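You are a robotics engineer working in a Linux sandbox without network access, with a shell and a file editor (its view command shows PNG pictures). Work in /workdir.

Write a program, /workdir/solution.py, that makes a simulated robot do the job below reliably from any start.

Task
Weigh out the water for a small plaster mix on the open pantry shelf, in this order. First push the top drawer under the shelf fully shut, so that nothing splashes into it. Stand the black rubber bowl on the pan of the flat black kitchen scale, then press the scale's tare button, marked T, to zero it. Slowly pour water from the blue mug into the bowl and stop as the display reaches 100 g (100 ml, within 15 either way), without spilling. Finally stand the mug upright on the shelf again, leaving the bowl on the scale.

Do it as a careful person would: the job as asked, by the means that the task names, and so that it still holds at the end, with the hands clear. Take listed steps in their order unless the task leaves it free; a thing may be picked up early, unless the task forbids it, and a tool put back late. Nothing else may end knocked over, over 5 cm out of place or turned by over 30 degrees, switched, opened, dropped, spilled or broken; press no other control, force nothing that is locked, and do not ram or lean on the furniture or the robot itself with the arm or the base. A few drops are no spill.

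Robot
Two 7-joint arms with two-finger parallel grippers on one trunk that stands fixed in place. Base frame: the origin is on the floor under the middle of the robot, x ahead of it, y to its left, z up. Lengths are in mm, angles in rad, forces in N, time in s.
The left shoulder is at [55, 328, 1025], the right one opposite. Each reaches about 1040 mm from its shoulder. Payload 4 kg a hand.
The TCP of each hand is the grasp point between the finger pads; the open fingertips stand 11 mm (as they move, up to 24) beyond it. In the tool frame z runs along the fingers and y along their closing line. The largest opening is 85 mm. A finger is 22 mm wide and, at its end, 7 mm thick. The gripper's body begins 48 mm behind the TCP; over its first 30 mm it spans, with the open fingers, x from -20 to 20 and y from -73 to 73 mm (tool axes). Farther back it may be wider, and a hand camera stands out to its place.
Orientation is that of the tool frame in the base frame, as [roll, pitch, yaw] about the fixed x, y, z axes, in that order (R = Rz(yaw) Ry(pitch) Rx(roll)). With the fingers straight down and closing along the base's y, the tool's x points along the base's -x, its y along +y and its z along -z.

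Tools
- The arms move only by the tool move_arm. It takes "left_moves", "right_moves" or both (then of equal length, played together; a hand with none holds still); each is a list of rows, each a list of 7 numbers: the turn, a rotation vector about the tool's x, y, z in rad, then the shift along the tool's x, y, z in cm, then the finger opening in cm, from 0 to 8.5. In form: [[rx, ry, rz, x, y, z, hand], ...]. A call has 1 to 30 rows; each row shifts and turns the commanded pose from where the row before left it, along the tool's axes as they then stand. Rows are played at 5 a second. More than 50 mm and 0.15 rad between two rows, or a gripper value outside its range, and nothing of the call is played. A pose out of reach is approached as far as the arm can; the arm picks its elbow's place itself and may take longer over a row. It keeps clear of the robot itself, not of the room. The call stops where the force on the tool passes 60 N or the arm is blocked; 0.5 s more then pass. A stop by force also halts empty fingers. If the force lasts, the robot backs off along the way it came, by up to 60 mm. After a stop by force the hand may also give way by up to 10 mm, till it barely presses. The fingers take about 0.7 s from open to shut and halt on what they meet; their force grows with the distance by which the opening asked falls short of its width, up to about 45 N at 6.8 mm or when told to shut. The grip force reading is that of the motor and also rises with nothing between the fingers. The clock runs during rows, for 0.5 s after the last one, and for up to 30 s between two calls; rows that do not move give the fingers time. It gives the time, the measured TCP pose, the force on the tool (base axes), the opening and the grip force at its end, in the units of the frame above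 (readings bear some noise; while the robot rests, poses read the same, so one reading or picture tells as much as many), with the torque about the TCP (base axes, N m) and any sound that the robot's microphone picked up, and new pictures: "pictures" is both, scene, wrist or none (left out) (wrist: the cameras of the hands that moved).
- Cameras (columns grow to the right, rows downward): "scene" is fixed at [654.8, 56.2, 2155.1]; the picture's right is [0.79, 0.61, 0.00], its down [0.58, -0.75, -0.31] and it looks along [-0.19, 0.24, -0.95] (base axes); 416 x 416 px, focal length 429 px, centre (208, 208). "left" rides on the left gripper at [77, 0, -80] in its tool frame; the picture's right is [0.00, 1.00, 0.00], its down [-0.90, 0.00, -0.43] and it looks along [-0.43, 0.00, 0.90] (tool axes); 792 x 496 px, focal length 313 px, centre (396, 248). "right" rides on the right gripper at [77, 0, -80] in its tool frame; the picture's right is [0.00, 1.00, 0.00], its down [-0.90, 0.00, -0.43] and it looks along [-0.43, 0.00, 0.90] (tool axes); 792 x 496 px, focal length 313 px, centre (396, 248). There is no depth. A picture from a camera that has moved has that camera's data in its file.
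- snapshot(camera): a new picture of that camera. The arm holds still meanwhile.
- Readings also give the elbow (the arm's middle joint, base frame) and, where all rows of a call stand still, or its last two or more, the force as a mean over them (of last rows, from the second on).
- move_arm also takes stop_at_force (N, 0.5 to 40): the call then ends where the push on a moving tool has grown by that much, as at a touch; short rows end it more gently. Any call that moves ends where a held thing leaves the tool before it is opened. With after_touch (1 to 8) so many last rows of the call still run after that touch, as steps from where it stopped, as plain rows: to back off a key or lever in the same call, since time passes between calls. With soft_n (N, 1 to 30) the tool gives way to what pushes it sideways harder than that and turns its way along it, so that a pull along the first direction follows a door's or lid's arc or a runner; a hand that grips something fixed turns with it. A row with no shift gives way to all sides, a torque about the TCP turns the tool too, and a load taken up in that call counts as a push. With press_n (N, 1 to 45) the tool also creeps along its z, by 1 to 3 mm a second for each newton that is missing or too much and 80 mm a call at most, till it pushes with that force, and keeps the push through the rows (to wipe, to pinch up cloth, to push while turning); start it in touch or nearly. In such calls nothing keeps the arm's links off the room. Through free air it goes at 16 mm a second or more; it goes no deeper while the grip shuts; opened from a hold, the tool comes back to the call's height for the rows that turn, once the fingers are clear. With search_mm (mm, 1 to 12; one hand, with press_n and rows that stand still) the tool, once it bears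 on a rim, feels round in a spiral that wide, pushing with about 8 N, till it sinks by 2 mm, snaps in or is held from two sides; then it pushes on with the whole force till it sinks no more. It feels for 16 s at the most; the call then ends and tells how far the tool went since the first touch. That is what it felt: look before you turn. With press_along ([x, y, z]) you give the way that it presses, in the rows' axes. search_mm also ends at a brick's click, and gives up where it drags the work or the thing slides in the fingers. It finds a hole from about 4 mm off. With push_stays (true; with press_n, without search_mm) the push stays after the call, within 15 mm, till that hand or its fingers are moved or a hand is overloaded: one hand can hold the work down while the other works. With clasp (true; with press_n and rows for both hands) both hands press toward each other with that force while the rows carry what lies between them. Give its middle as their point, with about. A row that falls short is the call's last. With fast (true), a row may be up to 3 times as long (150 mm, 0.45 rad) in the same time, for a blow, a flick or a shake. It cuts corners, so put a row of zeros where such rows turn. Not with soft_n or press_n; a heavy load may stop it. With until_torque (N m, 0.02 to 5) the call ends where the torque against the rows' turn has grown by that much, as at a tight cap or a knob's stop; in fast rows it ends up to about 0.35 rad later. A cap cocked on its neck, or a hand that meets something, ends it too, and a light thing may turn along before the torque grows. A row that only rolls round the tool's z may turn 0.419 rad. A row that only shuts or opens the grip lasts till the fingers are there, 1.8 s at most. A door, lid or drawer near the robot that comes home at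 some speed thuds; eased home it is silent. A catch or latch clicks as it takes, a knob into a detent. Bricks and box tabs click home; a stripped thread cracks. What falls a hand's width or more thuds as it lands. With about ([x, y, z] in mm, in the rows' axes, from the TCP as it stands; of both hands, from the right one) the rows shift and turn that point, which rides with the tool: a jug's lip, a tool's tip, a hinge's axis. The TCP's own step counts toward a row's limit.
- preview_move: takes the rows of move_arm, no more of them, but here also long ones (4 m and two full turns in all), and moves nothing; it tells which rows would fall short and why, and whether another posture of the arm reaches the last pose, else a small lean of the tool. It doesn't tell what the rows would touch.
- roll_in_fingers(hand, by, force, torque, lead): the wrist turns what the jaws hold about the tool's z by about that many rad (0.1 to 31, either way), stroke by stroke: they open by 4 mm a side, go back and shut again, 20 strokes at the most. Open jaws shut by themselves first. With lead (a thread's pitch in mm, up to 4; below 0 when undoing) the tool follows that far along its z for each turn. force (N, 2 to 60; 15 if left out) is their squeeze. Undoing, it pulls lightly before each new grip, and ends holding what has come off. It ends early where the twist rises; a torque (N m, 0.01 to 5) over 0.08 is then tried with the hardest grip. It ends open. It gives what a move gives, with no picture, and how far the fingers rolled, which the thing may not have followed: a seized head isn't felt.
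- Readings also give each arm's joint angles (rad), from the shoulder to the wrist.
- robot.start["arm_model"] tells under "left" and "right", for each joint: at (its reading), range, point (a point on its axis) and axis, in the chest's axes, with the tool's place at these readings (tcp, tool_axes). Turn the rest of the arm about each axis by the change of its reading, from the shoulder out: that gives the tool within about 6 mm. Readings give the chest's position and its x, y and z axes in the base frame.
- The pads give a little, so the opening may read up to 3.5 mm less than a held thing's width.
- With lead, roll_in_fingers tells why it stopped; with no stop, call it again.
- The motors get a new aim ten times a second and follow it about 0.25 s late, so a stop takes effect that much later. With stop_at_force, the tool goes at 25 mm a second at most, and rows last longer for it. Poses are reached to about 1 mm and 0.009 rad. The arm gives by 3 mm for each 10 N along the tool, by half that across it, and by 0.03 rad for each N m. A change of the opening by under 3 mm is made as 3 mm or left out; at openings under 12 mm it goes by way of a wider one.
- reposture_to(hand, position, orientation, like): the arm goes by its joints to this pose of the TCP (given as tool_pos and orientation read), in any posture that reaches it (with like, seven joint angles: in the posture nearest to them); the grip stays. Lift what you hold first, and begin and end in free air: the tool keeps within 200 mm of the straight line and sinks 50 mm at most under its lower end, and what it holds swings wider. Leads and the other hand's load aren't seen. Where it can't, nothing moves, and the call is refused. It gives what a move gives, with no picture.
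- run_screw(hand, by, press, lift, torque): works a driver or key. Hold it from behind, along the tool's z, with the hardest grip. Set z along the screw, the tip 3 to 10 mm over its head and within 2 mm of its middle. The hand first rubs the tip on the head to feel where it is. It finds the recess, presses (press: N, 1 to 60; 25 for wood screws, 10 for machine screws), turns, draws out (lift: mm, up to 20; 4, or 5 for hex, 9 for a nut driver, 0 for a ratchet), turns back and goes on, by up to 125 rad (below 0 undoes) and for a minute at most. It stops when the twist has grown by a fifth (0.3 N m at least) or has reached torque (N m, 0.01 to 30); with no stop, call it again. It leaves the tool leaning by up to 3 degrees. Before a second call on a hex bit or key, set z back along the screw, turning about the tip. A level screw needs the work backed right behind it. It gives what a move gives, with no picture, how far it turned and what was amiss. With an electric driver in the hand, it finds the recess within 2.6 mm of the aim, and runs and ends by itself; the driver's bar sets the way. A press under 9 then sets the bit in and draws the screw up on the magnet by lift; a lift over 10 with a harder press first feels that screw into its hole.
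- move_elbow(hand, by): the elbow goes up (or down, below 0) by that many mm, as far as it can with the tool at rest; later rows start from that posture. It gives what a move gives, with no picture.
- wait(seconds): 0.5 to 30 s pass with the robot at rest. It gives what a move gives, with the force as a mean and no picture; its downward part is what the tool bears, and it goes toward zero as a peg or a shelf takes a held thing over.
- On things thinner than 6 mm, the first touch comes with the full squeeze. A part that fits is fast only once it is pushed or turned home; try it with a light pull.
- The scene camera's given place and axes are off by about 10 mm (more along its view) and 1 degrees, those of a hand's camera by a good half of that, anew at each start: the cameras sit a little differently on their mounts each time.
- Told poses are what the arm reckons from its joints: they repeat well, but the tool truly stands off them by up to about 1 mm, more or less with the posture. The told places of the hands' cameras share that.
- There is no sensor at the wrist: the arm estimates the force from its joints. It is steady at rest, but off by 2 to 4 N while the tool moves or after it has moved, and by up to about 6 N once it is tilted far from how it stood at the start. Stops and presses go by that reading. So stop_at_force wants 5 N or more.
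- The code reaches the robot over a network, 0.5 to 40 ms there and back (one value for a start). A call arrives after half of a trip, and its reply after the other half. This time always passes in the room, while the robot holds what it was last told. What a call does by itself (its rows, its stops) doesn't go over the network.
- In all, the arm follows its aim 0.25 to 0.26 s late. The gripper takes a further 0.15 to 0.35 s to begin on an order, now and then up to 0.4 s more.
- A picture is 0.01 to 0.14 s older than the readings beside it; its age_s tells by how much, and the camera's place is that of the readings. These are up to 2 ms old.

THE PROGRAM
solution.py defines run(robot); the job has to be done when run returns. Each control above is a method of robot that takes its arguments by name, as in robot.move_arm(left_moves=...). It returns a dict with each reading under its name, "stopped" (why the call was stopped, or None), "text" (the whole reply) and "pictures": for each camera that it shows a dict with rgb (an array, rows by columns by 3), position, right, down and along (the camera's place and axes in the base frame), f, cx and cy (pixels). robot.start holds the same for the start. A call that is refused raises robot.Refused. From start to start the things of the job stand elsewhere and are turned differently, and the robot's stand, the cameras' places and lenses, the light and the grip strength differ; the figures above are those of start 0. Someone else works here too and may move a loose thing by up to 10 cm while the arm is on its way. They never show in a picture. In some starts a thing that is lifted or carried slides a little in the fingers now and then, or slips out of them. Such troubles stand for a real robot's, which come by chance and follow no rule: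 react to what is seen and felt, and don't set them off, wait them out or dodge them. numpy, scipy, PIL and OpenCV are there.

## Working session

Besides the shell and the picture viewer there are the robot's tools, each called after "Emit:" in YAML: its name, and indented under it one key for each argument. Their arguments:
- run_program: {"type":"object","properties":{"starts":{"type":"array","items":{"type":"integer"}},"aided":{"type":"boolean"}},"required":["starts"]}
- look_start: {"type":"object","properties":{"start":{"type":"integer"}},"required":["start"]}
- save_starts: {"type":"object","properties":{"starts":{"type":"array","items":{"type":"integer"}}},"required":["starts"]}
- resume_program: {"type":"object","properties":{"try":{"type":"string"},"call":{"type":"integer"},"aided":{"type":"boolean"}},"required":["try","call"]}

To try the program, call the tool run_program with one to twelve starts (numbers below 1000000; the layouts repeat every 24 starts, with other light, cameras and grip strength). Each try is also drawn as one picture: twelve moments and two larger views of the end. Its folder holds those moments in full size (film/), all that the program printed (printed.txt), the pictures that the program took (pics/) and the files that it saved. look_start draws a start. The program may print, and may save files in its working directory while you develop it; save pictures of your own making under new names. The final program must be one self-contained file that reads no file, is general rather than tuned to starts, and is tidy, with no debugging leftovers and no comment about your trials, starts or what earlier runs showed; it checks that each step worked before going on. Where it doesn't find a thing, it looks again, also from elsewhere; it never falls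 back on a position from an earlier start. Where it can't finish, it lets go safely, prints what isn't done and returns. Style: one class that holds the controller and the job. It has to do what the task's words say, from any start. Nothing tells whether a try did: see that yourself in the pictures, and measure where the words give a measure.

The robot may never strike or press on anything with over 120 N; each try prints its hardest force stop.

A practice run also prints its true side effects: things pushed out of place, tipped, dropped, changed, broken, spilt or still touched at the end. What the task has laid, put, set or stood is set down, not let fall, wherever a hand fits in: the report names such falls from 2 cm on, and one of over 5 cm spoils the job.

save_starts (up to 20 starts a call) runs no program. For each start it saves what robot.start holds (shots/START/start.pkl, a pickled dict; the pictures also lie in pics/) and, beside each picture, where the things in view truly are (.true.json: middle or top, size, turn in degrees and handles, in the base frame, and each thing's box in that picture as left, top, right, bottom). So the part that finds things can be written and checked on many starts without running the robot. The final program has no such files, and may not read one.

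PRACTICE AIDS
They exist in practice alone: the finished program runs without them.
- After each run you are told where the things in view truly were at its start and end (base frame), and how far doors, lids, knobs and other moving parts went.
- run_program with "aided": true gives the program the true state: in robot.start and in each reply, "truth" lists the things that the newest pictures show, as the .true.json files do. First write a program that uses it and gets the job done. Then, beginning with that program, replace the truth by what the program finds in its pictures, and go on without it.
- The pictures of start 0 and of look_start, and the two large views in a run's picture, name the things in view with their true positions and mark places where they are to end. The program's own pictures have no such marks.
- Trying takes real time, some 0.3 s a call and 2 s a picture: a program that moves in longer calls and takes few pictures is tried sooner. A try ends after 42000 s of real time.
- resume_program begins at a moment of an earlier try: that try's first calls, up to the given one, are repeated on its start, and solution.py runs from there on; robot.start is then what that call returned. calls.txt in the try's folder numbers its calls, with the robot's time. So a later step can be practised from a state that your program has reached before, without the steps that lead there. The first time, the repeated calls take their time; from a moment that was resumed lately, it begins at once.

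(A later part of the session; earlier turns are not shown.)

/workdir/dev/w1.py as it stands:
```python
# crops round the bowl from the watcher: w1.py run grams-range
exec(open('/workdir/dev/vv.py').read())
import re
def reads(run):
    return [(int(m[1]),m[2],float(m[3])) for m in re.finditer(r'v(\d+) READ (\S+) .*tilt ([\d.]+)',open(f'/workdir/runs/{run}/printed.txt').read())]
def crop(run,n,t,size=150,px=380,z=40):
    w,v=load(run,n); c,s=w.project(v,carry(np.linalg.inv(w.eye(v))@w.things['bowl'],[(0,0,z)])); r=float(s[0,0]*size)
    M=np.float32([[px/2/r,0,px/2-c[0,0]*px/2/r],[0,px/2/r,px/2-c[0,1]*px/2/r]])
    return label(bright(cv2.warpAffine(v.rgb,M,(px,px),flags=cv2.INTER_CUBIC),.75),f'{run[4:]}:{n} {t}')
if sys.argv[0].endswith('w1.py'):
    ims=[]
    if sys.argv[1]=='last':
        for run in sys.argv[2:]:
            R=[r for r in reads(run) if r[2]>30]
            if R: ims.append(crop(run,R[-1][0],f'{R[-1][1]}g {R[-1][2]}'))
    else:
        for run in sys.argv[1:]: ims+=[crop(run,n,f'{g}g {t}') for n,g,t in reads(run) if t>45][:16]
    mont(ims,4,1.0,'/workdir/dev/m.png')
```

```bash
cd /workdir; cat dev/job.py
```

```text
    # ---- Ways for the steps of the job ----

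    def park_ways(self, hand):
        """Poses back toward the hand's own shoulder and out to its side."""
        side = 1 if hand == "left" else -1
        swivel, reach, height, dip = choices(np.arange(0, 100, 15) * DEG * side, (420, 500), (1250, 1330), (30 * DEG, 55 * DEG))
        shoulder = np.multiply(self.robot.start["arm_model"][hand]["point"][1], (1, 1, 0))
        ways = chain(frame(shoulder) @ about(Z, swivel) @ along(X, reach) @ along(Z, height) @ aim(0, dip))
        cost = self.hand_cost(hand, ways, WIDE, walls=50, things=40) + np.abs(np.abs(swivel) - 35 * DEG)
        return ways, cost + 3 * np.exp(-self.gap("things", place_of(ways[:, 0]), hand) / 100)

    def lookout_ways(self, hand):
        """Poses whose camera sees the whole shelf and the floor before the drawer."""
        across, out, height, veer = choices(np.arange(-300, 301, 75), (-450, -400, -350), (340, 400, 460),
                                            np.arange(-30, 31, 15) * DEG)
        eyes = self.things["bay"] @ frame(np.transpose([across, out, height])) @ aim(np.pi / 2 + veer, 58 * DEG)
        ways = chain(eyes @ about(Y, CAMERA_DIP) @ frame(-place_of(CAMERA)))
        cost = np.abs(across + 100 * (1 if hand == "left" else -1)) / 150 + np.abs(out + 400) / 100 + np.abs(veer)
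        return ways, cost + np.abs(height - 400) / 100 + self.hand_cost(hand, ways, WIDE, walls=30)

    def drawer_ways(self, hand):
        """Pushes on the drawer's top rail with shut fingers: ready, at the rail, shut."""
        bay = self.things["bay"]
        across, slant, dip, roll = choices(np.arange(-240, 241, 60), np.arange(-45, 46, 15) * DEG,
                                           np.array([5, 15, 25]) * DEG, np.array([-90, 0, 90]) * DEG)
        tool = bay @ along(X, across) @ along(Z, RAIL_MIDDLE) @ aim(np.pi / 2 + slant, dip, roll)
        tool = tool @ along(Z, -self.fingertip(0) + 2)
        inward = bay[:3, 1]
        corners = carry(tool, [(x, y, self.fingertip(0) - 1) for x in (-10, 10) for y in (-6.5, 6.5)])
        lead = corners[np.arange(len(tool)), np.argmax(corners @ inward, 1)] - place_of(bay)
        tool = along(Z, 0.7 * (RAIL_MIDDLE - lead[:, 2])) @ along(inward, -lead @ inward) @ tool
        ways = chain(*[along(inward, depth) @ tool for depth in (self.rail - 35, RAIL_SHUT + 5)])
        cost = self.hand_cost(hand, ways, 0, drawer=None) + np.abs(across) / 300 + np.abs(slant) + 0.3 * np.abs(roll)
        return ways, cost + self.hand_cost(hand, ways[:, :1], WIDE, things=2, drawer=10)

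    def approach(self, poses, grip):
        """Ways to grips at these poses: from above the things, to just before the vessel, to the grip."""
        before = poses @ along(Z, -grip.back)
        return chain(self.lifted(before @ along(Z, -45)), before, poses)

    def pinches(self, hand, name):
        """Grips on a vessel's rim, one finger inside, with their costs."""
        vessel = self.things[name]
        foot, rim, height, _ = WALLS[name]
        veer, dip, side = choices(np.arange(-60, 61, 15) * DEG, np.arange(30, 81, 10) * DEG, (-1, 1))
        lean = np.arctan((rim - foot) / height)
        poses = (vessel @ about(Z, self.bearing(hand, vessel) + veer - heading_of(vessel[:3, 0])) @ along(Y, side * rim)
                 @ along(Z, height) @ about(X, -side * lean) @ along(Z, -10) @ aim(0, dip) @ along(Z, -8))
        ways = self.approach(poses, PINCH)
        cost = self.hand_cost(hand, ways, PINCH.opening, **{name: 1.5, "handle": 4}) + self.overreach(hand, ways)
        return ways, cost + 0.3 * np.abs(veer) + np.maximum(0, 55 * DEG - dip) * 2

    def clasps(self, hand):
        """Grips round the mug's body, with their costs."""
        mug = self.things["mug"]
        veer, dip, height = choices(np.arange(-78, 79, 6) * DEG, np.arange(10, 61, 10) * DEG, (50, 60, 70))
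        poses = frame(place_of(mug)) @ along(Z, height) @ aim(self.bearing(hand, mug) + veer, dip)
        ways = self.approach(poses, CLASP)
        cost = self.hand_cost(hand, ways, WIDE, mug=1.5, handle=4, walls=6) + self.overreach(hand, ways)
        return ways, cost + 0.3 * np.abs(veer) + (height - 50) / 40

    def move_ways(self, hand, name, grip, ends, efforts):
        """Ways that take a vessel, carry it low to one of the ends and leave it there.

        Also returns their costs and their ends.
        """
        vessel = self.things[name]
        grips, cost = self.pinches(hand, name) if grip is PINCH else self.clasps(hand)
        pick, goal = np.int32(choices(np.argsort(cost)[:24], range(len(ends))))
        start, end = np.tile(vessel, (len(pick), 1, 1)), ends[goal]
        level = np.maximum(vessel[2, 3], end[:, 2, 3]) + 15
        load = chain(start, along(Z, level - vessel[2, 3]) @ start, along(Z, level - end[:, 2, 3]) @ end, end)
        tools = load @ (np.linalg.inv(vessel) @ grips[pick, -1])[:, None]
        tools = chain(tools, self.approach(tools[:, -1], grip)[:, 1::-1])
        cost = cost[pick] + efforts[goal] + self.overreach(hand, tools)
        alive = np.isfinite(cost)
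        if alive.any():
            cost[alive] += self.hand_cost(hand, tools[alive], grip.opening, **self.own(name)) / 2
            cost[alive] += self.load_cost(hand, load[alive, 1:3], name, walls=-5, scale=3) / 2
        return chain(grips[pick], tools[:, 1:]), cost, end

    def bowl_ways(self, hand):
        bowl, pan = self.things["bowl"], self.things["scale"] @ frame(PAN)
        turn = heading_of(bowl[:3, 0]) + self.bearing(hand, pan) - self.bearing(hand, bowl)
        ends = frame(place_of(pan)) @ about(Z, turn + np.arange(-45, 46, 15) * DEG)
        return self.move_ways(hand, "bowl", PINCH, ends, np.zeros(len(ends)))

    def tare_ways(self, hand):
        """Presses on the button with the lowest edge of the shut fingers: above, near, down."""
        button = frame(carry(self.things["scale"], [BUTTON])[0])
        veer, dip = choices(np.arange(-45, 46, 15) * DEG, np.arange(25, 81, 10) * DEG)
        press = button @ aim(self.bearing(hand, button) + veer, dip) @ frame((9, 0, 1 - self.fingertip(0)))
        ways = chain(self.lifted(press @ along(Z, -40)), along(Z, 15) @ press, along(Z, -4) @ press)
        cost = self.hand_cost(hand, ways, 0, scale=None) + 0.3 * np.abs(veer) + np.abs(dip - 60 * DEG)
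        return ways, cost

    def mug_ways(self, hand, grip):
        """Ways that stand the mug beside the scale with its handle slanting away from the robot."""
        mug, scale = self.things["mug"], self.things["scale"]
        across, depth, turn = choices((-260, -190, 190, 260), (-130, -40), np.arange(0, 360, 20) * DEG)
        beside = carry(np.linalg.inv(self.things["bay"]), [place_of(scale)])[0, 0]
        ends = self.things["bay"] @ along(X, np.clip(beside + across, -400, 400)) @ along(Y, depth) @ about(Z, turn)
        slant = np.abs((heading_of(ends[:, :3, 0]) - self.bearing("left", ends) + np.pi) % (2 * np.pi) - np.pi)
        effort = distance(ends, mug) / 150 + 2 * np.abs(slant - 55 * DEG)
        effort += np.linalg.norm(turn_of(np.linalg.inv(mug) @ ends), axis=1)
        effort += self.load_cost(hand, chain(ends), "mug", scale=35, walls=50)
        best = np.argsort(effort)[:60]
        return self.move_ways(hand, "mug", grip, ends[best], effort[best])

    def pour_poses(self, hold, aside, heading, tilts):
        """The mug's poses over the bowl at each tilt, as low as it and the hand can go.

        hold is the tool in the mug's frame; the lip that pours lies aside of the tool's line, and
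        the tool keeps its heading throughout. Slow water clings to the mug's side, so that side
        stays over the bowl from lip to foot. Also returns the lip's heights over the bowl's rim.
        """
        _, radius, height, _ = WALLS["mug"]
        lip = heading_of(hold[:, :3, 2]) + aside
        tilted = about(Y, tilts) @ (frame((-radius, 0, -height)) @ about(Z, -lip))[:, None]
        facing = heading[:, None] - heading_of((tilted @ hold[:, None])[..., :3, 2])
        poses = about(Z, facing) @ along(X, np.interp(tilts / DEG, *LIP_PAST_MIDDLE)) @ tilted
        hand, mug = self.hand_balls(2 * radius)[:-3], self.vessel_balls("mug")
        centres = np.concatenate([carry(poses @ hold[:, None], hand[:, :3]), carry(poses, mug[:, :3])], 2)
        radii = np.r_[hand[:, 3], mug[:, 3]]
        _, rim, depth, _ = WALLS["bowl"]
        outside = np.hypot(centres[..., 0], centres[..., 1]) - rim
        floor = 9 - np.clip(np.abs(outside) - radii - 9, 0, np.where(outside > 0, depth - 5, DIP_IN))
        rise = (floor + radii - centres[..., 2]).max(2)
        return frame(place_of(self.things["bowl"])) @ along(Z, depth + rise) @ poses, rise

    def pour_ways(self, hand):
        """Ways that clasp the mug, bring it over the bowl and tilt it, with their costs and settings."""
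        mug = self.things["mug"]
        clasps, cost = self.clasps(hand)
        ranks = np.linspace(0, 1, 16) ** 1.5 * max(0, np.isfinite(cost).sum() - 1) * 0.9
        pick, aside, veer = choices(np.argsort(cost)[np.unique(np.int32(ranks))], ASIDES, np.arange(-45, 46, 15) * DEG)
        pick = np.int32(pick)
        hold = np.linalg.inv(mug) @ clasps[pick, -1]
        free = np.cos(heading_of(hold[:, :3, 2]) + aside) < np.cos(55 * DEG)
        heading = self.bearing(hand, self.things["bowl"]) + veer
        tilts = np.array([0, 20, 40, 55, 70, 80]) * DEG
        poses, rise = self.pour_poses(hold, aside, heading, tilts)
        start = np.tile(mug, (len(pick), 1, 1))
        load = chain(start, along(Z, poses[:, 0, 2, 3] - mug[2, 3]) @ start, poses)
        tools = load @ hold[:, None]
        cost = cost[pick] + self.overreach(hand, tools) + rise[:, 3:].mean(1) / 15 + 0.3 * np.abs(veer)
        cost += np.where(free, np.maximum(0, np.abs(aside) - 30 * DEG) * 8, np.inf)
        cost += max(0, mug[1, 3] if hand == "right" else -mug[1, 3]) / 50
        alive = np.isfinite(cost)
        if alive.any():
            cost[alive] += self.hand_cost(hand, tools[alive, 1:], 78, **self.own("mug"), bowl=4, walls=4) / 2
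            cost[alive] += self.load_cost(hand, load[alive, 1:], "mug", bowl=2, walls=0) / 2
        return chain(clasps[pick], tools[:, 1:]), cost, aside, heading

    def carry_ways(self, hand, goal):
        """Ways that carry the held mug low as far as they can, and only then rise to a pose over the bowl."""
        rise = along(Z, goal[2, 3] - self.load_pose()[2, 3])
        highs = fill(np.array([[rise @ self.load_pose(), goal]]), 20)[0]
        load = chain(np.tile(self.load_pose(), (len(highs), 1, 1)), np.linalg.inv(rise) @ highs, highs,
                     np.tile(goal, (len(highs), 1, 1)))
        cost = self.hand_cost(hand, load @ self.load.hold, 78, **self.own("mug"), walls=4, shelf=2)
        cost += self.load_cost(hand, load, "mug", bowl=6, walls=0) + distance(highs, goal) / 30
        return load @ self.load.hold, cost

    def watch_ways(self, hand, busy):
        """Poses whose camera sees the display past the balls that the other arm will sweep, and the mug above it."""
        display = self.things["scale"] @ frame(DISPLAY)
        veer, dip, away, above = choices(np.arange(-90, 91, 15) * DEG, np.arange(30, 71, 10) * DEG,
                                         (190, 230, 280, 350, 430), np.array([-14, -4, 6, 20]) * DEG)
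        heading = self.bearing(hand, display) + veer
        eyes = frame(place_of(display)) @ aim(heading, dip) @ along(Z, -away)
        tools = eyes @ about(Y, CAMERA_DIP - above) @ frame(-place_of(CAMERA))
        ways = chain(self.lifted(tools), tools)
        cost = self.hand_cost(hand, ways, WIDE, robot=None) + self.overreach(hand, ways)
        mug = carry(np.linalg.inv(tools @ CAMERA), carry(self.things["bowl"], [Z * 115]))[:, 0]
        cost += away / np.sqrt(np.sin(dip)) / 100 + np.clip(np.arctan2(-mug[:, 1], mug[:, 2]) / DEG - 27, 0, 20) / 6
        alive = np.flatnonzero(np.isfinite(cost))
        balls = self.hand_balls(WIDE)
        spare = (ball_gap(np.float32(carry(ways[alive], balls[:, :3])), busy) - balls[:, 3]).min((1, 2)) - 35
        corners = carry(display, [(x, y, 0) for x in (-30, 0, 30) for y in (-12, 12)])
        sight = corners[:, None] + (place_of(eyes)[alive, None, None] - corners[:, None]) * np.linspace(0.05, 1, 20)[:, None]
        seen = np.minimum(ball_gap(np.float32(sight), busy), self.gap("bowl", sight, hand)).min((1, 2))
        cost[alive] += np.where((spare < 0) | (seen < 0), np.inf, 2 * np.exp(-np.abs(spare) / 25) + 2 * np.exp(-np.abs(seen) / 10))
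        return ways, cost
```

```bash
cd /workdir; cat dev/seq.py; cat dev/tail.py; cat dev/build.py
```

```text
    # ---- Handling things ----

    def reach(self, plan, what):
        """Brings the hand to the beginning of a plan's way."""
        if plan is None:
            raise RuntimeError(f"no way to {what}")
        self.swing(plan.hand, plan.track[0])
        self.go(plan.hand, plan.way[0])

    def park(self, hand):
        plan = self.choose(self.park_ways, [hand], keep=30)
        if plan is None:
            raise RuntimeError(f"no place to park the {hand} arm")
        self.swing(hand, plan.track[0])
        self.parked.add(hand)

    def close_in(self, plan, ways_for, name, opening, point=(0, 0, 0), suits=None):
        """Brings the hand to just before a point on a thing, following it if it is moved meanwhile."""
        self.reach(plan, f"the {name}")
        hand = plan.hand
        self.grip(hand, opening)
        for _ in range(3):
            self.inspect(hand, name)
            plan = self.choose(ways_for, [hand], from_here=True, suits=suits)
            if plan is None:
                break
            self.go(hand, plan.way[0])
            self.exits[hand] = plan.way[:1]
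            if self.feel(hand, plan.way[1], 12, step=10):
                break
            before = self.things[name]
            self.inspect(hand, name)
            shift = carry(self.things[name], [point])[0] - carry(before, [point])[0]
            if np.linalg.norm(shift) < 9 and np.linalg.norm(turn_of(np.linalg.inv(before) @ self.things[name])) < 0.2:
                plan.way[1:4] = frame(shift) @ plan.way[1:4]
                self.go(hand, plan.way[1])
                self.exits[hand] = plan.way[1::-1]
                return plan
            self.go(hand, *self.exits.pop(hand))
        raise RuntimeError(f"can't close in on the {name} from here")

    def take(self, plan, name, grip):
        """Goes on to the plan's grip and shuts the fingers on the vessel."""
        hand, home = plan.hand, self.things[name]
        if self.feel(hand, plan.way[2], 10, step=8):
            raise RuntimeError(f"the fingers ran against the {name}")
        if not grip.least < self.grip(hand, 0) < grip.most:
            self.grip(hand, grip.opening)
            raise RuntimeError(f"the fingers missed the {name}")
        self.load = SimpleNamespace(hand=hand, name=name, grip=grip, hold=np.linalg.inv(home) @ plan.way[2], trail=[home])

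    def load_pose(self):
        return self.command[self.load.hand] @ np.linalg.inv(self.load.hold)

    def move_load(self, *poses, step=12.0):
        """Takes the held vessel through poses of its own."""
        self.go(self.load.hand, *(np.array(poses) @ self.load.hold), step=step, turn=0.05)
        self.things[self.load.name] = poses[-1]

    def lift_load(self, *poses):
        """Lifts the held vessel gently and carries it on, noting the way back."""
        for pose in poses:
            self.move_load(pose, step=5.0 if len(self.load.trail) == 1 else 12.0)
            self.load.trail.append(pose)

    def nudge(self, view, mug, pivot, moves):
        """The mug after the move about a pivot that best matches the picture; small moves are preferred."""
        poses = pivot @ moves @ np.linalg.inv(pivot) @ mug
        return poses[np.argmax(self.match(view, self.feature(view, "mug"), "mug", poses, 1.5) - distance(poses, mug) / 130)]

    def gauge(self, side_view=None):
        """Sees how the mug lies in the fingers: its place from the hand that holds it, its lean from the side.

        Returns how far its foot has slid.
        """
        load = self.load
        tool, slides = self.pose(load.hand), np.arange(-14, 15, 2)
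        view = self.look(load.hand, settle=False)
        before = tool @ np.linalg.inv(load.hold)
        mug = self.nudge(view, before, tool, shifts(slides, [0], slides))
        mug, share = self.align(view, "mug", mug, (4, 2, 4, 0, 0, 0), tool, reach=4)
        if share < 0.15:
            mug = before
        if side_view:
            mouth = frame(carry(mug, [Z * WALLS["mug"][2]])[0], turn_of(tool))
            mug = self.nudge(side_view, mug, mouth, about(Y, np.arange(-20, 21) * DEG))
        load.hold = np.linalg.inv(mug) @ tool
        return distance(mug, before)

    def set_down(self, spot):
        """Lowers the held vessel till it stands, and lets go."""
        hand, name, grip = self.load.hand, self.load.name, self.load.grip
        self.move_load(along(Z, 15) @ spot)
        goal = along(Z, -30) @ spot @ self.load.hold
        for _ in range(4):
            height = self.load_pose()[2, 3]
            if not self.feel(hand, goal, 6, step=3) or self.load_pose()[2, 3] < spot[2, 3] + 4:
                break
            if height - self.load_pose()[2, 3] < 1.5:
                break
        self.things[name] = self.settled(name, self.load_pose()[None])[0]
        self.load = None
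        self.exits[hand] = self.approach(self.command[hand][None], grip)[0, 1::-1]
        self.grip(hand, grip.opening)

    def put_back(self):
        """Stands the held vessel where it was taken from."""
        load = self.load
        if self.state[load.hand + "_grip_width"] < load.grip.least:
            self.load, self.exits[load.hand] = None, ()
            return
        if load.grip is CLASP and self.tilt() > 10 * DEG:
            self.tilt_to(0.0, 2 * DEG)
        for pose in load.trail[:0:-1]:
            self.move_load(pose)
            if load.grip is CLASP:
                self.gauge()
        self.set_down(load.trail[0])

    def back_off(self, hand):
        """Leaves the way the hand came, or straight up, and opens it."""
        exits = self.exits.pop(hand, ())
        self.go(hand, *(exits if len(exits) else [self.lifted(self.command[hand])]), step=15)
        if self.opening[hand] != WIDE:
            self.grip(hand, WIDE)

    def withdraw(self):
        """Puts back whatever is held and parks both hands."""
        if self.load:
            self.put_back()
        busy = [hand for hand in HANDS if hand not in self.parked]
        for hand in busy:
            self.back_off(hand)
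        for hand in busy:
            self.park(hand)

    # ---- Finding the things ----

    def look_round(self):
        """Views of the whole shelf from the hands."""
        views = []
        for hand in HANDS:
            plan = self.choose(self.lookout_ways, [hand])
            if plan:
                self.reach(plan, "a lookout")
                views.append(self.look(hand))
                self.park(hand)
        return views

    def get_bearings(self):
        """Calibrates the hands' cameras and finds the bay roughly."""
        views = {camera: self.view(camera, picture) for camera, picture in self.state["pictures"].items()}
        bay = self.find_bay(views["scene"])
        for hand in HANDS:
            self.calibrate(views[hand])
        for hand in HANDS:
            self.go(hand, self.lifted(self.command[hand], 50))
            if bay is None:
                self.go(hand, along(Z, 150) @ self.command[hand] @ about(Y, -35 * DEG))
                bay = self.find_bay(self.look(hand))
        if bay is None:
            raise RuntimeError("the pantry shelf is not to be seen")
        self.things["bay"] = upright(bay)

    def measure_bay(self):
        """Places the bay exactly, and sees how far the drawer may stand out."""
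        views = self.look_round()
        bays = [bay for bay in map(self.find_bay, views) if bay is not None]
        if not bays:
            raise RuntimeError("the hands don't see the pantry shelf")
        self.things["bay"], self.wall_doubt = upright(np.mean(bays, 0)), 0.0
        views.append(self.look("scene"))
        bay = self.find_bay(views[-1])
        if bay is not None:
            self.remount(views[-1], bay, self.things["bay"])
        for view in views:
            self.bound_drawer(view)

    def survey(self):
        """Finds the loose things from the fixed camera, and from the hands those that don't show there."""
        view = self.look("scene")
        missing = [name for name in LOOSE if not self.locate(view, name, 0.2 if name == "mug" else 0.4, np.inf)]
        for view in self.look_round() if missing else ():
            missing = [name for name in missing if not self.locate(view, name, 0.4, np.inf)]
        if missing:
            raise RuntimeError("not to be found: " + ", ".join(missing))

    # ---- The steps of the job ----

    def shut_drawer(self):
        plan = self.choose(self.drawer_ways)
        self.reach(plan, "the drawer")
        hand, (ready, home), inward = plan.hand, plan.way, self.things["bay"][:3, 1]
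        self.grip(hand, 0)
        self.exits[hand] = [ready]
        for force in (12, 12, 20, 20, 30, 40, 40, 40):
            stopped = self.feel(hand, along(inward, 30) @ home, force, step=5)
            short = (place_of(home) - place_of(self.pose(hand))) @ inward
            if not stopped:
                raise RuntimeError("the fingers missed the drawer")
            if short < 20 and ("click" in self.state["text"] or force == 40):
                self.shut, self.rail = True, RAIL_SHUT
                return
        raise RuntimeError("the drawer does not go in")

    def bowl_on_pan(self):
        return distance(self.things["bowl"], self.things["scale"] @ frame(PAN)) < 18

    def place_bowl(self):
        plan = self.close_in(self.choose(self.bowl_ways), self.bowl_ways, "bowl", PINCH.opening)
        if self.bowl_on_pan():
            return
        self.take(plan, "bowl", PINCH)
        self.tared = self.grams > 0
        self.lift_load(*(plan.way[3:5] @ np.linalg.inv(self.load.hold)))
        self.locate(self.look(plan.hand), "scale")
        self.set_down(frame(carry(self.things["scale"], [PAN])[0], turn_of(plan.settings[0])))
        self.back_off(plan.hand)
        self.inspect(plan.hand, "bowl")

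    def tare(self):
        plan = self.close_in(self.choose(self.tare_ways), self.tare_ways, "scale", 0, BUTTON)
        if not self.bowl_on_pan():
            return
        for force in (8, 14, 22, 40):
            self.feel(plan.hand, along(Z, -0.3 * force) @ plan.way[2], force, step=2)
            clicked = "click" in self.state["text"]
            self.go(plan.hand, plan.way[1])
            if clicked:
                break
        self.back_off(plan.hand)
        grams = self.read(self.inspect(plan.hand, "scale"))
        self.tared = clicked if grams is None else grams == 0
        if not self.tared:
            raise RuntimeError("the scale is not zeroed")

    def plan_watch(self, plan):
        """A plan for the free hand to see the display all through a pour, or None."""
        mugs = fill(plan.way[None, 3:])[0, ::2] @ np.linalg.inv(plan.way[2]) @ self.things["mug"]
        middles = carry(mugs, [(0, 0, 25), (0, 0, 70), (55, 0, 55)]).reshape(-1, 3)
        busy = np.vstack([self.body_balls(plan.hand, plan.track[len(plan.track) // 4::3]),
                          np.column_stack([middles, np.tile([48, 48, 30], len(mugs))])])
        return self.choose(partial(self.watch_ways, busy=busy), [self.other(plan.hand)], keep=40)

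    def plan_pour(self):
        return self.choose(self.pour_ways, suits=self.plan_watch)

    def eases_pouring(self, plan):
        """Whether the mug can be poured from once a plan has moved it."""
        mug, self.things["mug"] = self.things["mug"], plan.settings[0]
        pour = self.plan_pour()
        self.things["mug"] = mug
        return pour is not None

    def shift_mug(self):
        """Stands the mug elsewhere, turned so that it can be taken for pouring."""
        for grip in (CLASP, PINCH):
            ways_for = partial(self.mug_ways, grip=grip)
            plan = self.choose(ways_for)
            if plan:
                break
        plan = self.close_in(plan, ways_for, "mug", grip.opening, suits=self.eases_pouring)
        self.take(plan, "mug", grip)
        self.lift_load(*(plan.way[3:5] @ np.linalg.inv(self.load.hold)))
        self.set_down(plan.settings[0])

    def weigh(self, eye, likely):
        """Reads the display. A mug that has slid may lean on the bowl and push it, so it is raised first."""
        for _ in range(4):
            view = self.look(eye, settle=False)
            grams = self.read(view, likely)
            if self.gauge(view) > 5:
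                self.move_load(along(Z, 14) @ self.load_pose())
                self.locate(self.look(eye, settle=False), "bowl", 0.3, 40)
            elif grams is not None:
                return grams
        raise RuntimeError("the display can't be read")

    def tilt(self):
        return np.arccos(min(1, self.load_pose()[2, 2]))

    def tilt_to(self, tilt, pace):
        """Tilts the mug over the bowl, by at most this angle in each row."""
        load = self.load
        tilts = np.linspace(self.tilt(), tilt, int(abs(tilt - self.tilt()) / pace) + 2)[1:]
        self.move_load(*self.pour_poses(load.hold[None], load.aside, load.heading[None], tilts)[0][0])

    def trickle(self, eye):
        """Tilts the mug step by step, each step worth fewer grams, till the display reaches the mark."""
        while self.grams < STOP_GRAMS:
            tilt = self.tilt()
            self.dry = tilt > 95 * DEG
            if self.dry:
                raise RuntimeError("the mug has run dry")
            grams_per_rad = min((WALLS["mug"][1] - WALLS["mug"][3]) ** 3 * np.pi / 1000 / np.cos(tilt) ** 2, 370)
            more = np.clip(0.45 * (STOP_GRAMS + 2 - self.grams), 5, 17) / grams_per_rad
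            self.tilt_to(tilt + more, more / 3.5)
            self.grams = max(self.grams, self.weigh(eye, self.grams + more * grams_per_rad * (self.grams > 0)))

    def bring_over(self, plan):
        """Carries the mug from the shelf to just above where the plan begins to tilt it."""
        home = self.load.trail[0]
        goal = along(Z, 15) @ plan.way[4] @ np.linalg.inv(plan.way[2]) @ home
        self.lift_load(along(Z, 15) @ home)
        self.gauge()
        low = self.choose(partial(self.carry_ways, goal=goal), [plan.hand], from_here=True)
        poses = low.way[1:] @ np.linalg.inv(self.load.hold) if low else [upright(home, goal[2, 3]), goal]
        for pose in poses:
            self.lift_load(pose)
            self.gauge()

    def pour(self):
        plan = self.plan_pour()
        if plan is None:
            return self.shift_mug()
        plan = self.close_in(plan, self.pour_ways, "mug", WIDE, suits=self.plan_watch)
        self.take(plan, "mug", CLASP)
        self.load.aside, self.load.heading = plan.settings
        watch = self.plan_watch(plan)
        self.reach(watch, "watch the display")
        eye = watch.hand
        self.go(eye, watch.way[1])
        self.exits[eye] = watch.way[:1]
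        grams = self.read(self.inspect(eye, "scale"), self.grams)
        if grams is None or not self.bowl_on_pan():
            raise RuntimeError("the scale is not ready for pouring")
        if grams and not self.grams:
            self.tared = False
            raise RuntimeError("the scale is not zeroed")
        self.grams = grams
        if self.grams < ENOUGH_GRAMS:
            self.bring_over(plan)
            self.gauge(self.look(eye, settle=False))
            self.tilt_to(12 * DEG, 2 * DEG)
        while self.grams < ENOUGH_GRAMS:
            self.trickle(eye)
            self.tilt_to(self.tilt() - 14 * DEG, 2 * DEG)
            self.state = self.robot.wait(seconds=2)
            self.grams = self.weigh(eye, self.grams)
        self.poured = True

    def undone(self):
        """The steps that remain, in their order."""
        placed = "bowl" in self.things and "scale" in self.things and self.bowl_on_pan()
        steps = [(self.shut, "shut the drawer", self.shut_drawer), (placed, "stand the bowl on the scale", self.place_bowl),
                 (self.tared, "tare the scale", self.tare), (self.poured, "pour 100 g of water", self.pour)]
        return {what: step for done, what, step in steps if not done}

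    def attempt(self, *actions):
        """Does the actions in turn. Tells whether all went well."""
        try:
            for action in actions:
                action()
        except (RuntimeError, self.robot.Refused) as error:
            print("setback:", error)
            self.setbacks += 1
            return False
        return True

    def run(self):
        if self.attempt(self.get_bearings):
            for _ in range(ROUNDS):
                if self.wall_doubt and not self.attempt(self.withdraw, self.measure_bay):
                    continue
                if self.attempt(self.withdraw, self.survey):
                    steps = list(self.undone().values())
                    if not steps or self.dry:
                        break
                    self.attempt(steps[0])
            self.attempt(self.withdraw)
        for what in self.undone():
            print("not done:", what)
        print(f"the display last showed {self.grams} g")


def run(robot):
    WaterWeigher(robot).run()


# ======== DEV ========
import time as _t, pickle as _p, traceback as _tb
np.set_printoptions(precision=1, suppress=True, linewidth=220)
_T0 = _t.time(); _TRUTH = {}; _N = [0]; _W = WaterWeigher
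def _log(w, *a): print(f"[{_t.time()-_T0:5.0f}|{w.state['time']:5.1f}]", *a, flush=True)
def _true(): 
    try: return _things(_TRUTH, frame)
    except Exception: return {}
def _err(w, name):
    T = _true()
    if name not in T or name not in w.things: return ''
    d = place_of(w.things[name]) - place_of(T[name]); y = np.degrees((heading_of(w.things[name][:3, 0]) - heading_of(T[name][:3, 0]) + np.pi) % (2 * np.pi) - np.pi)
    if 'bay' in T: d = d @ T['bay'][:3, :3]
    return f'err {d}' + (f' {y:.1f}deg' if name != 'bowl' else '')
def _rel(w, pose): return (np.linalg.inv(w.things['bay']) @ pose)[:3, 3] if 'bay' in w.things else pose[:3, 3]
def _wrap(name, after=None, before=None):
    f = getattr(_W, name)
    def g(self, *a, **k):
        if before: before(self, *a, **k)
        r = f(self, *a, **k)
        if after: after(self, r, *a, **k)
        return r
    setattr(_W, name, g)
class _Tap:
    def __init__(s, r): s.r = r; s.start = r.start; s.Refused = r.Refused; s.note(r.start)
    def note(s, r):
        for t in r.get('truth') or []: _TRUTH[t['name']] = t
        return r
    def __getattr__(s, n): return lambda **k: s.note(getattr(s.r, n)(**k))
def _view(w, v, camera, picture):
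    _N[0] += 1; v.n = _N[0]
    st = {k: x for k, x in w.state.items() if k not in ('pictures', 'truth')}
    pic = dict(picture); pic['rgb'] = cv2.imencode('.png', np.ascontiguousarray(picture['rgb']))[1]
    _p.dump(dict(camera=camera, picture=pic, state=st, things=dict(w.things), mount=dict(w.mount), truth=dict(_TRUTH), load=w.load and {k: x for k, x in vars(w.load).items()}, rail=w.rail, model=w.robot.start['arm_model']), open(f'view{v.n:03d}.pkl', 'wb'))
_wrap('view', _view)
_S = {}
_wrap('search', lambda w, r, v, name, poses: _S.__setitem__(name, _S.get(name, ()) + (round(float(r[1]), 2),)))
_wrap('align', lambda w, r, v, name, *a, **k: _S.__setitem__({'rim': 'bowl'}.get(name, name) + 'q', round(float(r[1]), 2)))
_wrap('locate', lambda w, r, v, name, *a: (lambda t: (r or not a or a[0] != 0.6) and _log(w, t, _rel(w, w.things[name]) if r else '', _err(w, name) if r else ''))(f'  v{v.n} {v.camera} {name} {r} {_S.pop(name, None)} q{_S.pop(name + "q", None)}'))
def _fb(w, r, v):
    T = _true(); d = None
    if r is not None and 'bay' in T: d = np.linalg.inv(T['bay']) @ r; d = np.r_[d[:3, 3], np.degrees(turn_of(d))]
    _log(w, f'  v{v.n} {v.camera} bay', _S.pop('bay', None), _S.pop('bayq', None), d)
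_wrap('find_bay', _fb)
_wrap('bound_drawer', lambda w, r, v: w.shut or _log(w, f'  v{v.n} rail', w.rail))
_wrap('inspect', lambda w, r, *a: _log(w, '  bay', _S.pop('bayq', None), _err(w, 'bay')))
_wrap('calibrate', lambda w, r, v: _log(w, '  mount', v.camera, place_of(w.mount[v.camera]), np.degrees(turn_of(w.mount[v.camera])), _S.pop('padsq', None)))
_wrap('read', lambda w, r, v, *a: _log(w, f'  v{v.n} READ', r, _S.pop('display', None), f'tilt {np.degrees(w.tilt()):.1f}' if w.load else ''))
def _feel(w, r, hand, goal, force, step=4):
    s = w.state; _log(w, '  feel', hand, force, r, _rel(w, w.pose(hand)), 'to go', np.linalg.norm(place_of(goal) - place_of(w.pose(hand))).round(1), 'F', s[hand + '_ft_force'], [l for l in s['text'].split('\n') if 'heard' in l])
_wrap('feel', _feel)
_wrap('grip', lambda w, r, hand, o: o or _log(w, '  grip', hand, r, w.state[hand + '_grip_force']))
def _choose(w, r, f, *a, **k):
    f = getattr(f, 'func', f)
    if f.__name__ == 'park_ways' or (r is None and f.__name__ == 'watch_ways'): return
    if r is None: return _log(w, 'PLAN', f.__name__, None)
    T = r.way[min(2, len(r.way) - 1)]; z = T[:3, 2]
    _log(w, 'PLAN', f.__name__, r.hand, f'{r.cost:.1f}', _rel(w, T), f"veer {np.degrees((heading_of(z) - w.bearing(r.hand, T) + np.pi) % (2 * np.pi) - np.pi):.0f} dip {np.degrees(np.arcsin(-z[2])):.0f}", [round(np.degrees(s)) for s in r.settings if np.ndim(s) == 0])
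_wrap('choose', _choose)
def _gauge(w, r, *a):
    d = _S['hold'] @ np.linalg.inv(w.load.hold); e = ''
    if 'mug' in _TRUTH:
        m = w.pose(w.load.hand) @ np.linalg.inv(w.load.hold); e = carry(m, [(19, 0, 47.5)])[0] - _TRUTH['mug']['centre'], _TRUTH['mug']['tilt'], round(np.degrees(np.arccos(min(1, m[2, 2]))), 1)
    _log(w, f'  v{_N[0]} gauge', _S.pop('mugq', None), place_of(d), np.degrees(turn_of(d)), 'w', w.state[w.load.hand + '_grip_width'], e)
_wrap('gauge', _gauge, lambda w, *a: _S.__setitem__('hold', w.load.hold))
for _n in ('shut_drawer', 'place_bowl', 'tare', 'pour', 'put_back', 'survey', 'measure_bay'):
    _wrap(_n, None, lambda w, n=_n: _log(w, '==', n))
def _play(w, r, hand, steps, **k):
    h = [l for l in w.state['text'].split('\n') if 'heard' in l]
    if h and not k: _log(w, '  HEARD', h)
_wrap('play', _play)
def run(robot):
    w = _W(_Tap(robot))
    #HOOK
    w.run(); _log(w, 'END', 'setbacks', w.setbacks)
def _nopour(w):
    def stop(eye):
        w.weigh(eye, 0); w.poured = True; raise RuntimeError('dev stop')
    w.trickle = stop
import sys
# usage: build.py final | dev [hook code]
src=''.join(open(f'/workdir/dev/{n}.py').read() for n in ('core','see','job','seq'))
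if sys.argv[1]=='dev':
    lay=open('/workdir/dev/lay.py').read(); lay=lay[lay.index('def things'):].replace('def things','def _things')
    src+=open('/workdir/dev/tail.py').read().replace('#HOOK','\n    '.join(sys.argv[2:]))+lay
compile(src,'solution.py','exec')
open('/workdir/solution.py','w').write(src); print(len(src.splitlines()),'lines')
```

```bash
cd /workdir; cat dev/w4.py dev/w5.py; python3 dev/w4.py 022_start7 46; python3 dev/w5.py 021_start7 022_start7; ls runs | tail -30
```

```text
exec(open('/workdir/dev/w1.py').read().split("if sys.argv[0]")[0])
run=sys.argv[1]; R=[r for r in reads(run) if r[2]>float(sys.argv[2]) if len(sys.argv)>2] if len(sys.argv)>2 else reads(run)
R=[R[i] for i in np.unique(np.linspace(0,len(R)-1,8).round().astype(int))]
mont([crop(run,n,f'{g}g {t}',130,400,65) for n,g,t in R],4,1.0,'/workdir/dev/m.png')
# spray marks on the shelf between first and last watcher view
exec(open('/workdir/dev/w1.py').read().split("if sys.argv[0]")[0])
ims=[]
for run in sys.argv[1:]:
    R=[r for r in reads(run) if r[2]>20]; P=[]
    for n in (R[0][0],R[-1][0]):
        w,v=load(run,n); B=frame([*place_of(w.things['scale'])[:2],1034],turn_of(w.things['bay']))
        im=w.spot(v,w.feature(v,'bay'),B,np.arange(-330,330,1.),np.arange(330,-170,-1.)); ok=cv2.erode(np.uint8(np.isfinite(im)),np.ones((15,15)))>0
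        im=cv2.GaussianBlur(np.nan_to_num(im,nan=np.nanmedian(im)),(0,0),1); P.append(np.where(ok,im-cv2.morphologyEx(im,cv2.MORPH_OPEN,np.ones((25,25))),np.nan))
    d=P[1]-P[0]; a=np.nansum(d>.035); print(run,'marks mm2',a,'of',np.isfinite(d).sum())
    ims.append(label(np.uint8(np.dstack([np.nan_to_num(np.clip(200-d*1500,0,255))]*3)),f'{run} {a}'))
mont(ims,min(3,len(ims)),.8,'/workdir/dev/m2.png')
021_start7 marks mm2 1148 of 201186
022_start7 marks mm2 1164 of 201401
006_start2
007_start2
008_start2
009_start2
010_start2
011_start2
012_start0
012_start15
012_start3
013_start0
013_start1
013_start10
013_start11
013_start13
013_start23
013_start4
013_start5
013_start6
013_start7
013_start8
013_start9
014_start9
015_start2
016_start5
017_start5
018_start7
019_start7
020_start7
021_start7
022_start7
```

View /workdir/dev/m.png

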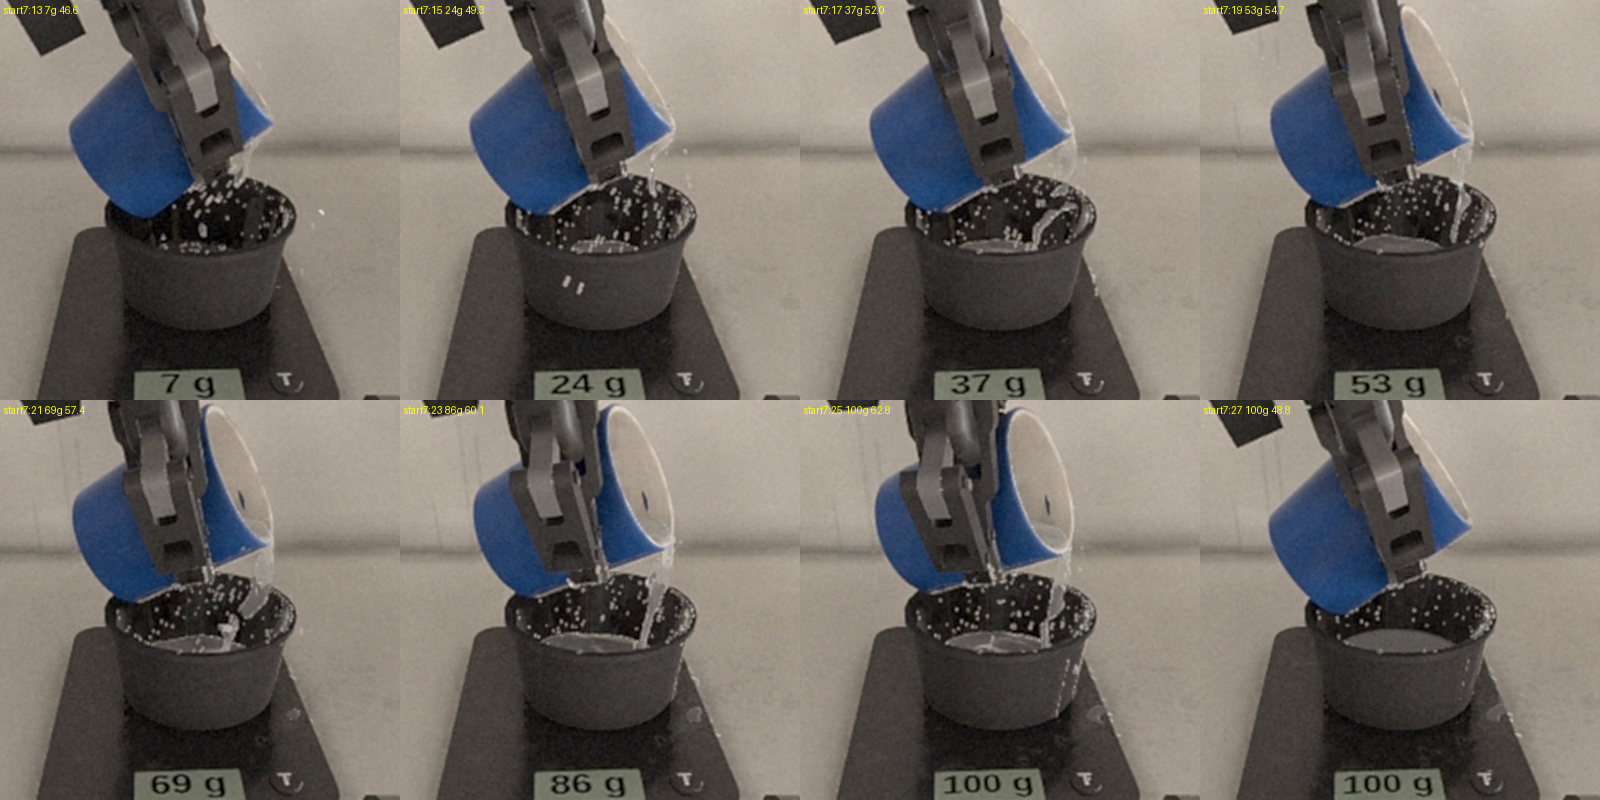

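View /workdir/dev/m2.png

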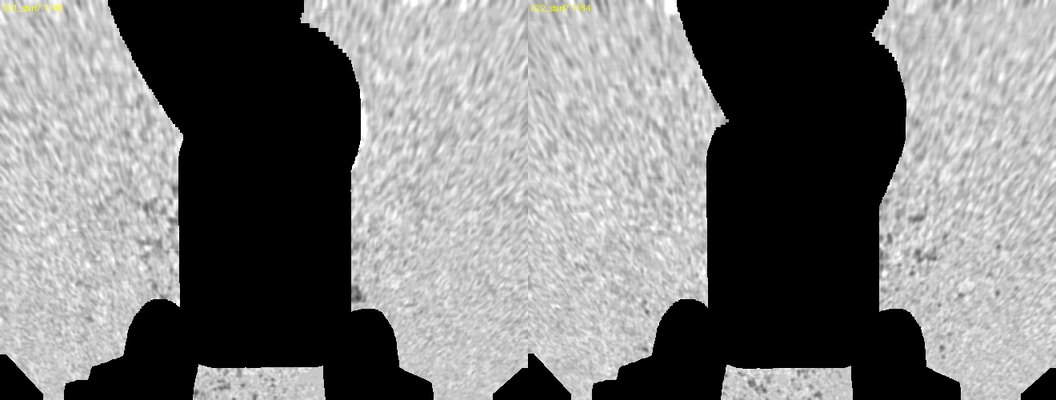

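```bash
cd /workdir; grep -n "LIP_PAST\|DIP_IN" dev/core_v2.py dev/job_v2.py dev/x1.py dev/bench.py; cat dev/x1.py; cat dev/bench.py; python3 dev/w4.py 021_start7 44; cat runs/021_start7/printed.txt | tail -30
```

```text
dev/core_v2.py:72:LIP_PAST_MIDDLE = ((0, 30, 45, 54, 64, 90), (0, 15, 31, 33, 22, 10))
dev/job_v2.py:122:        poses = about(Z, facing) @ along(X, np.interp(tilts / DEG, *LIP_PAST_MIDDLE)) @ tilted
dev/x1.py:2:    global LIP_PAST_MIDDLE
dev/x1.py:3:    if lip: LIP_PAST_MIDDLE=lip
def _bench(w, lip=None, step=3.0, rows=4, start=40, stop=98, dwell=0, every=1):
    global LIP_PAST_MIDDLE
    if lip: LIP_PAST_MIDDLE=lip
    hand=w.load.hand; eye=w.other(hand)
    w.weigh(eye,0); w.look('scene')
    w.tilt_to(start*DEG, 2*DEG); g=w.weigh(eye,0)
    while g<stop and w.tilt()<75*DEG:
        w.tilt_to(w.tilt()+step*DEG, step*DEG/(rows-.5))
        if dwell: w.state=w.robot.wait(seconds=dwell)
        g=max(g,w.weigh(eye,g))
    w.tilt_to(w.tilt()-14*DEG, 2*DEG); w.state=w.robot.wait(seconds=1); w.weigh(eye,g); w.look('scene')
# bench.py run view codefile [python expr]: solution = lib + state of that view + code
import sys,pickle,subprocess,numpy as np
run,n,code=sys.argv[1:4]
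d=pickle.load(open(f'/workdir/runs/{run}/view{int(n):03d}.pkl','rb'))
def lit(x):
    if isinstance(x,np.ndarray): return f'np.array({x.tolist()})'
    if isinstance(x,dict): return '{'+', '.join(f'{k!r}: {lit(v)}' for k,v in x.items())+'}'
    if isinstance(x,list): return '['+', '.join(map(lit,x))+']'
    if isinstance(x,np.generic): return f'np.float64({x.item()})'
    if type(x).__name__=='SimpleNamespace': return 'CLASP' if x.opening>80 else 'PINCH'
    return repr(x)
subprocess.run(['python3','/workdir/dev/build.py','dev','_setup(w); _bench(w, '+(sys.argv[4] if len(sys.argv)>4 else '')+'); return'])
open('/workdir/solution.py','a').write(f'''
def _setup(w):
    w.robot.start.setdefault('arm_model', {lit(d['model'])})
    w.things={lit(d['things'])}; w.mount={lit(d['mount'])}; w.rail=RAIL_SHUT; w.wall_doubt=0; w.shut=w.tared=True
    L={lit(d['load'])}
    if L: w.load=SimpleNamespace(**L); w.opening[w.load.hand]=0
'''+open('/workdir/dev/'+code).read())
[    2|248.4]   v1 gauge 0.61 [ 1.  -0.2 -7.8] [-0. -0. -0.] w 76.5 (array([ 0.3, -0.7,  1.3]), 11, np.float64(12.1))
[    3|248.4]   v2 READ 193 (1.0,) tilt 12.1
[    4|248.4]   v3 gauge 0.63 [ 3.1 -1.1  0.1] [-0.7 -1.9 -0. ] w 76.5 (array([ 1.8, -1.5,  1.6]), 11, np.float64(10.7))
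[  113|252.5]   v5 READ 0 (1.0,) tilt 40.0
[  122|252.5]   v6 gauge 0.72 [ 0.9 -0.   0.1] [-0.3 -0.9 -0. ] w 76.5 (array([ 1.4, -2.1,  1.1]), 40, np.float64(38.7))
[  169|254.2]   v7 READ 0 (1.0,) tilt 41.9
[  176|254.2]   v8 gauge 0.67 [-0.3 -0.5  0.1] [ 0.  0. -0.] w 76.5 (array([ 0.3, -1.6,  1.4]), 43, np.float64(41.7))
[  220|255.8]   v9 READ 0 (1.0,) tilt 44.6
[  229|255.8]   v10 gauge 0.58 [ 1.6 -0.6  0.2] [-0.3 -0.9 -0. ] w 76.5 (array([ 0.6, -2.3,  0.7]), 46, np.float64(43.4))
[  289|257.5]   v11 READ 5 (1.0,) tilt 46.6
[  300|257.5]   v12 gauge 0.61 [-0.3  0.6 -0.6] [-0. -0. -0.] w 76.5 (array([ 1.3, -2.2, -0.1]), 49, np.float64(46.2))
[  392|259.1]   v13 READ 27 (0.98,) tilt 49.3
[  407|259.1]   v14 gauge 0.64 [-0.1  0.   0.3] [ 0. -0.  0.] w 76.5 (array([ 0.5, -2.3,  0.6]), 51, np.float64(49.1))
[  509|260.7]   v15 READ 38 (0.97,) tilt 52.0
[  523|260.7]   v16 gauge 0.58 [ 0.7 -0.7 -0.5] [0. 0. 0.] w 76.5 (array([ 0. , -2.5,  0.5]), 54, np.float64(52.0))
[  641|262.3]   v17 READ 56 (0.98,) tilt 54.7
[  658|262.3]   v18 gauge 0.64 [-0.8  0.9  0.4] [ 0. -0.  0.] w 76.5 (array([ 0.3, -1.9, -0.5]), 57, np.float64(54.5))
[  774|263.9]   v19 READ 70 (0.97,) tilt 57.4
[  791|263.9]   v20 gauge 0.67 [ 0.4 -0.5  0.1] [ 0.  0. -0.] w 76.5 (array([-0.3, -1.9, -0.6]), 59, np.float64(57.1))
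[  915|265.5]   v21 READ 85 (0.97,) tilt 60.1
[  930|265.5]   v22 gauge 0.61 [-0.1  0.2 -0.4] [-0.  0. -0.] w 76.5 (array([ 0.1, -1.4, -0.6]), 62, np.float64(60.0))
[ 1069|267.4]   v23 READ 102 (1.0,) tilt 62.8
[ 1087|267.4]   v24 gauge 0.67 [-0.  -0.2  0.9] [-0.  0.  0.] w 76.5 (array([-0.2, -1.3, -1.2]), 65, np.float64(62.6))
[ 1384|273.1]   v25 READ 102 (1.0,) tilt 48.8
[ 1386|273.1]   v26 gauge 0.64 [ 0.1 -0.1 -0.6] [ 0.  0. -0.] w 76.5 (array([ 1.1, -2.1, -0.1]), 51, np.float64(48.9))
```

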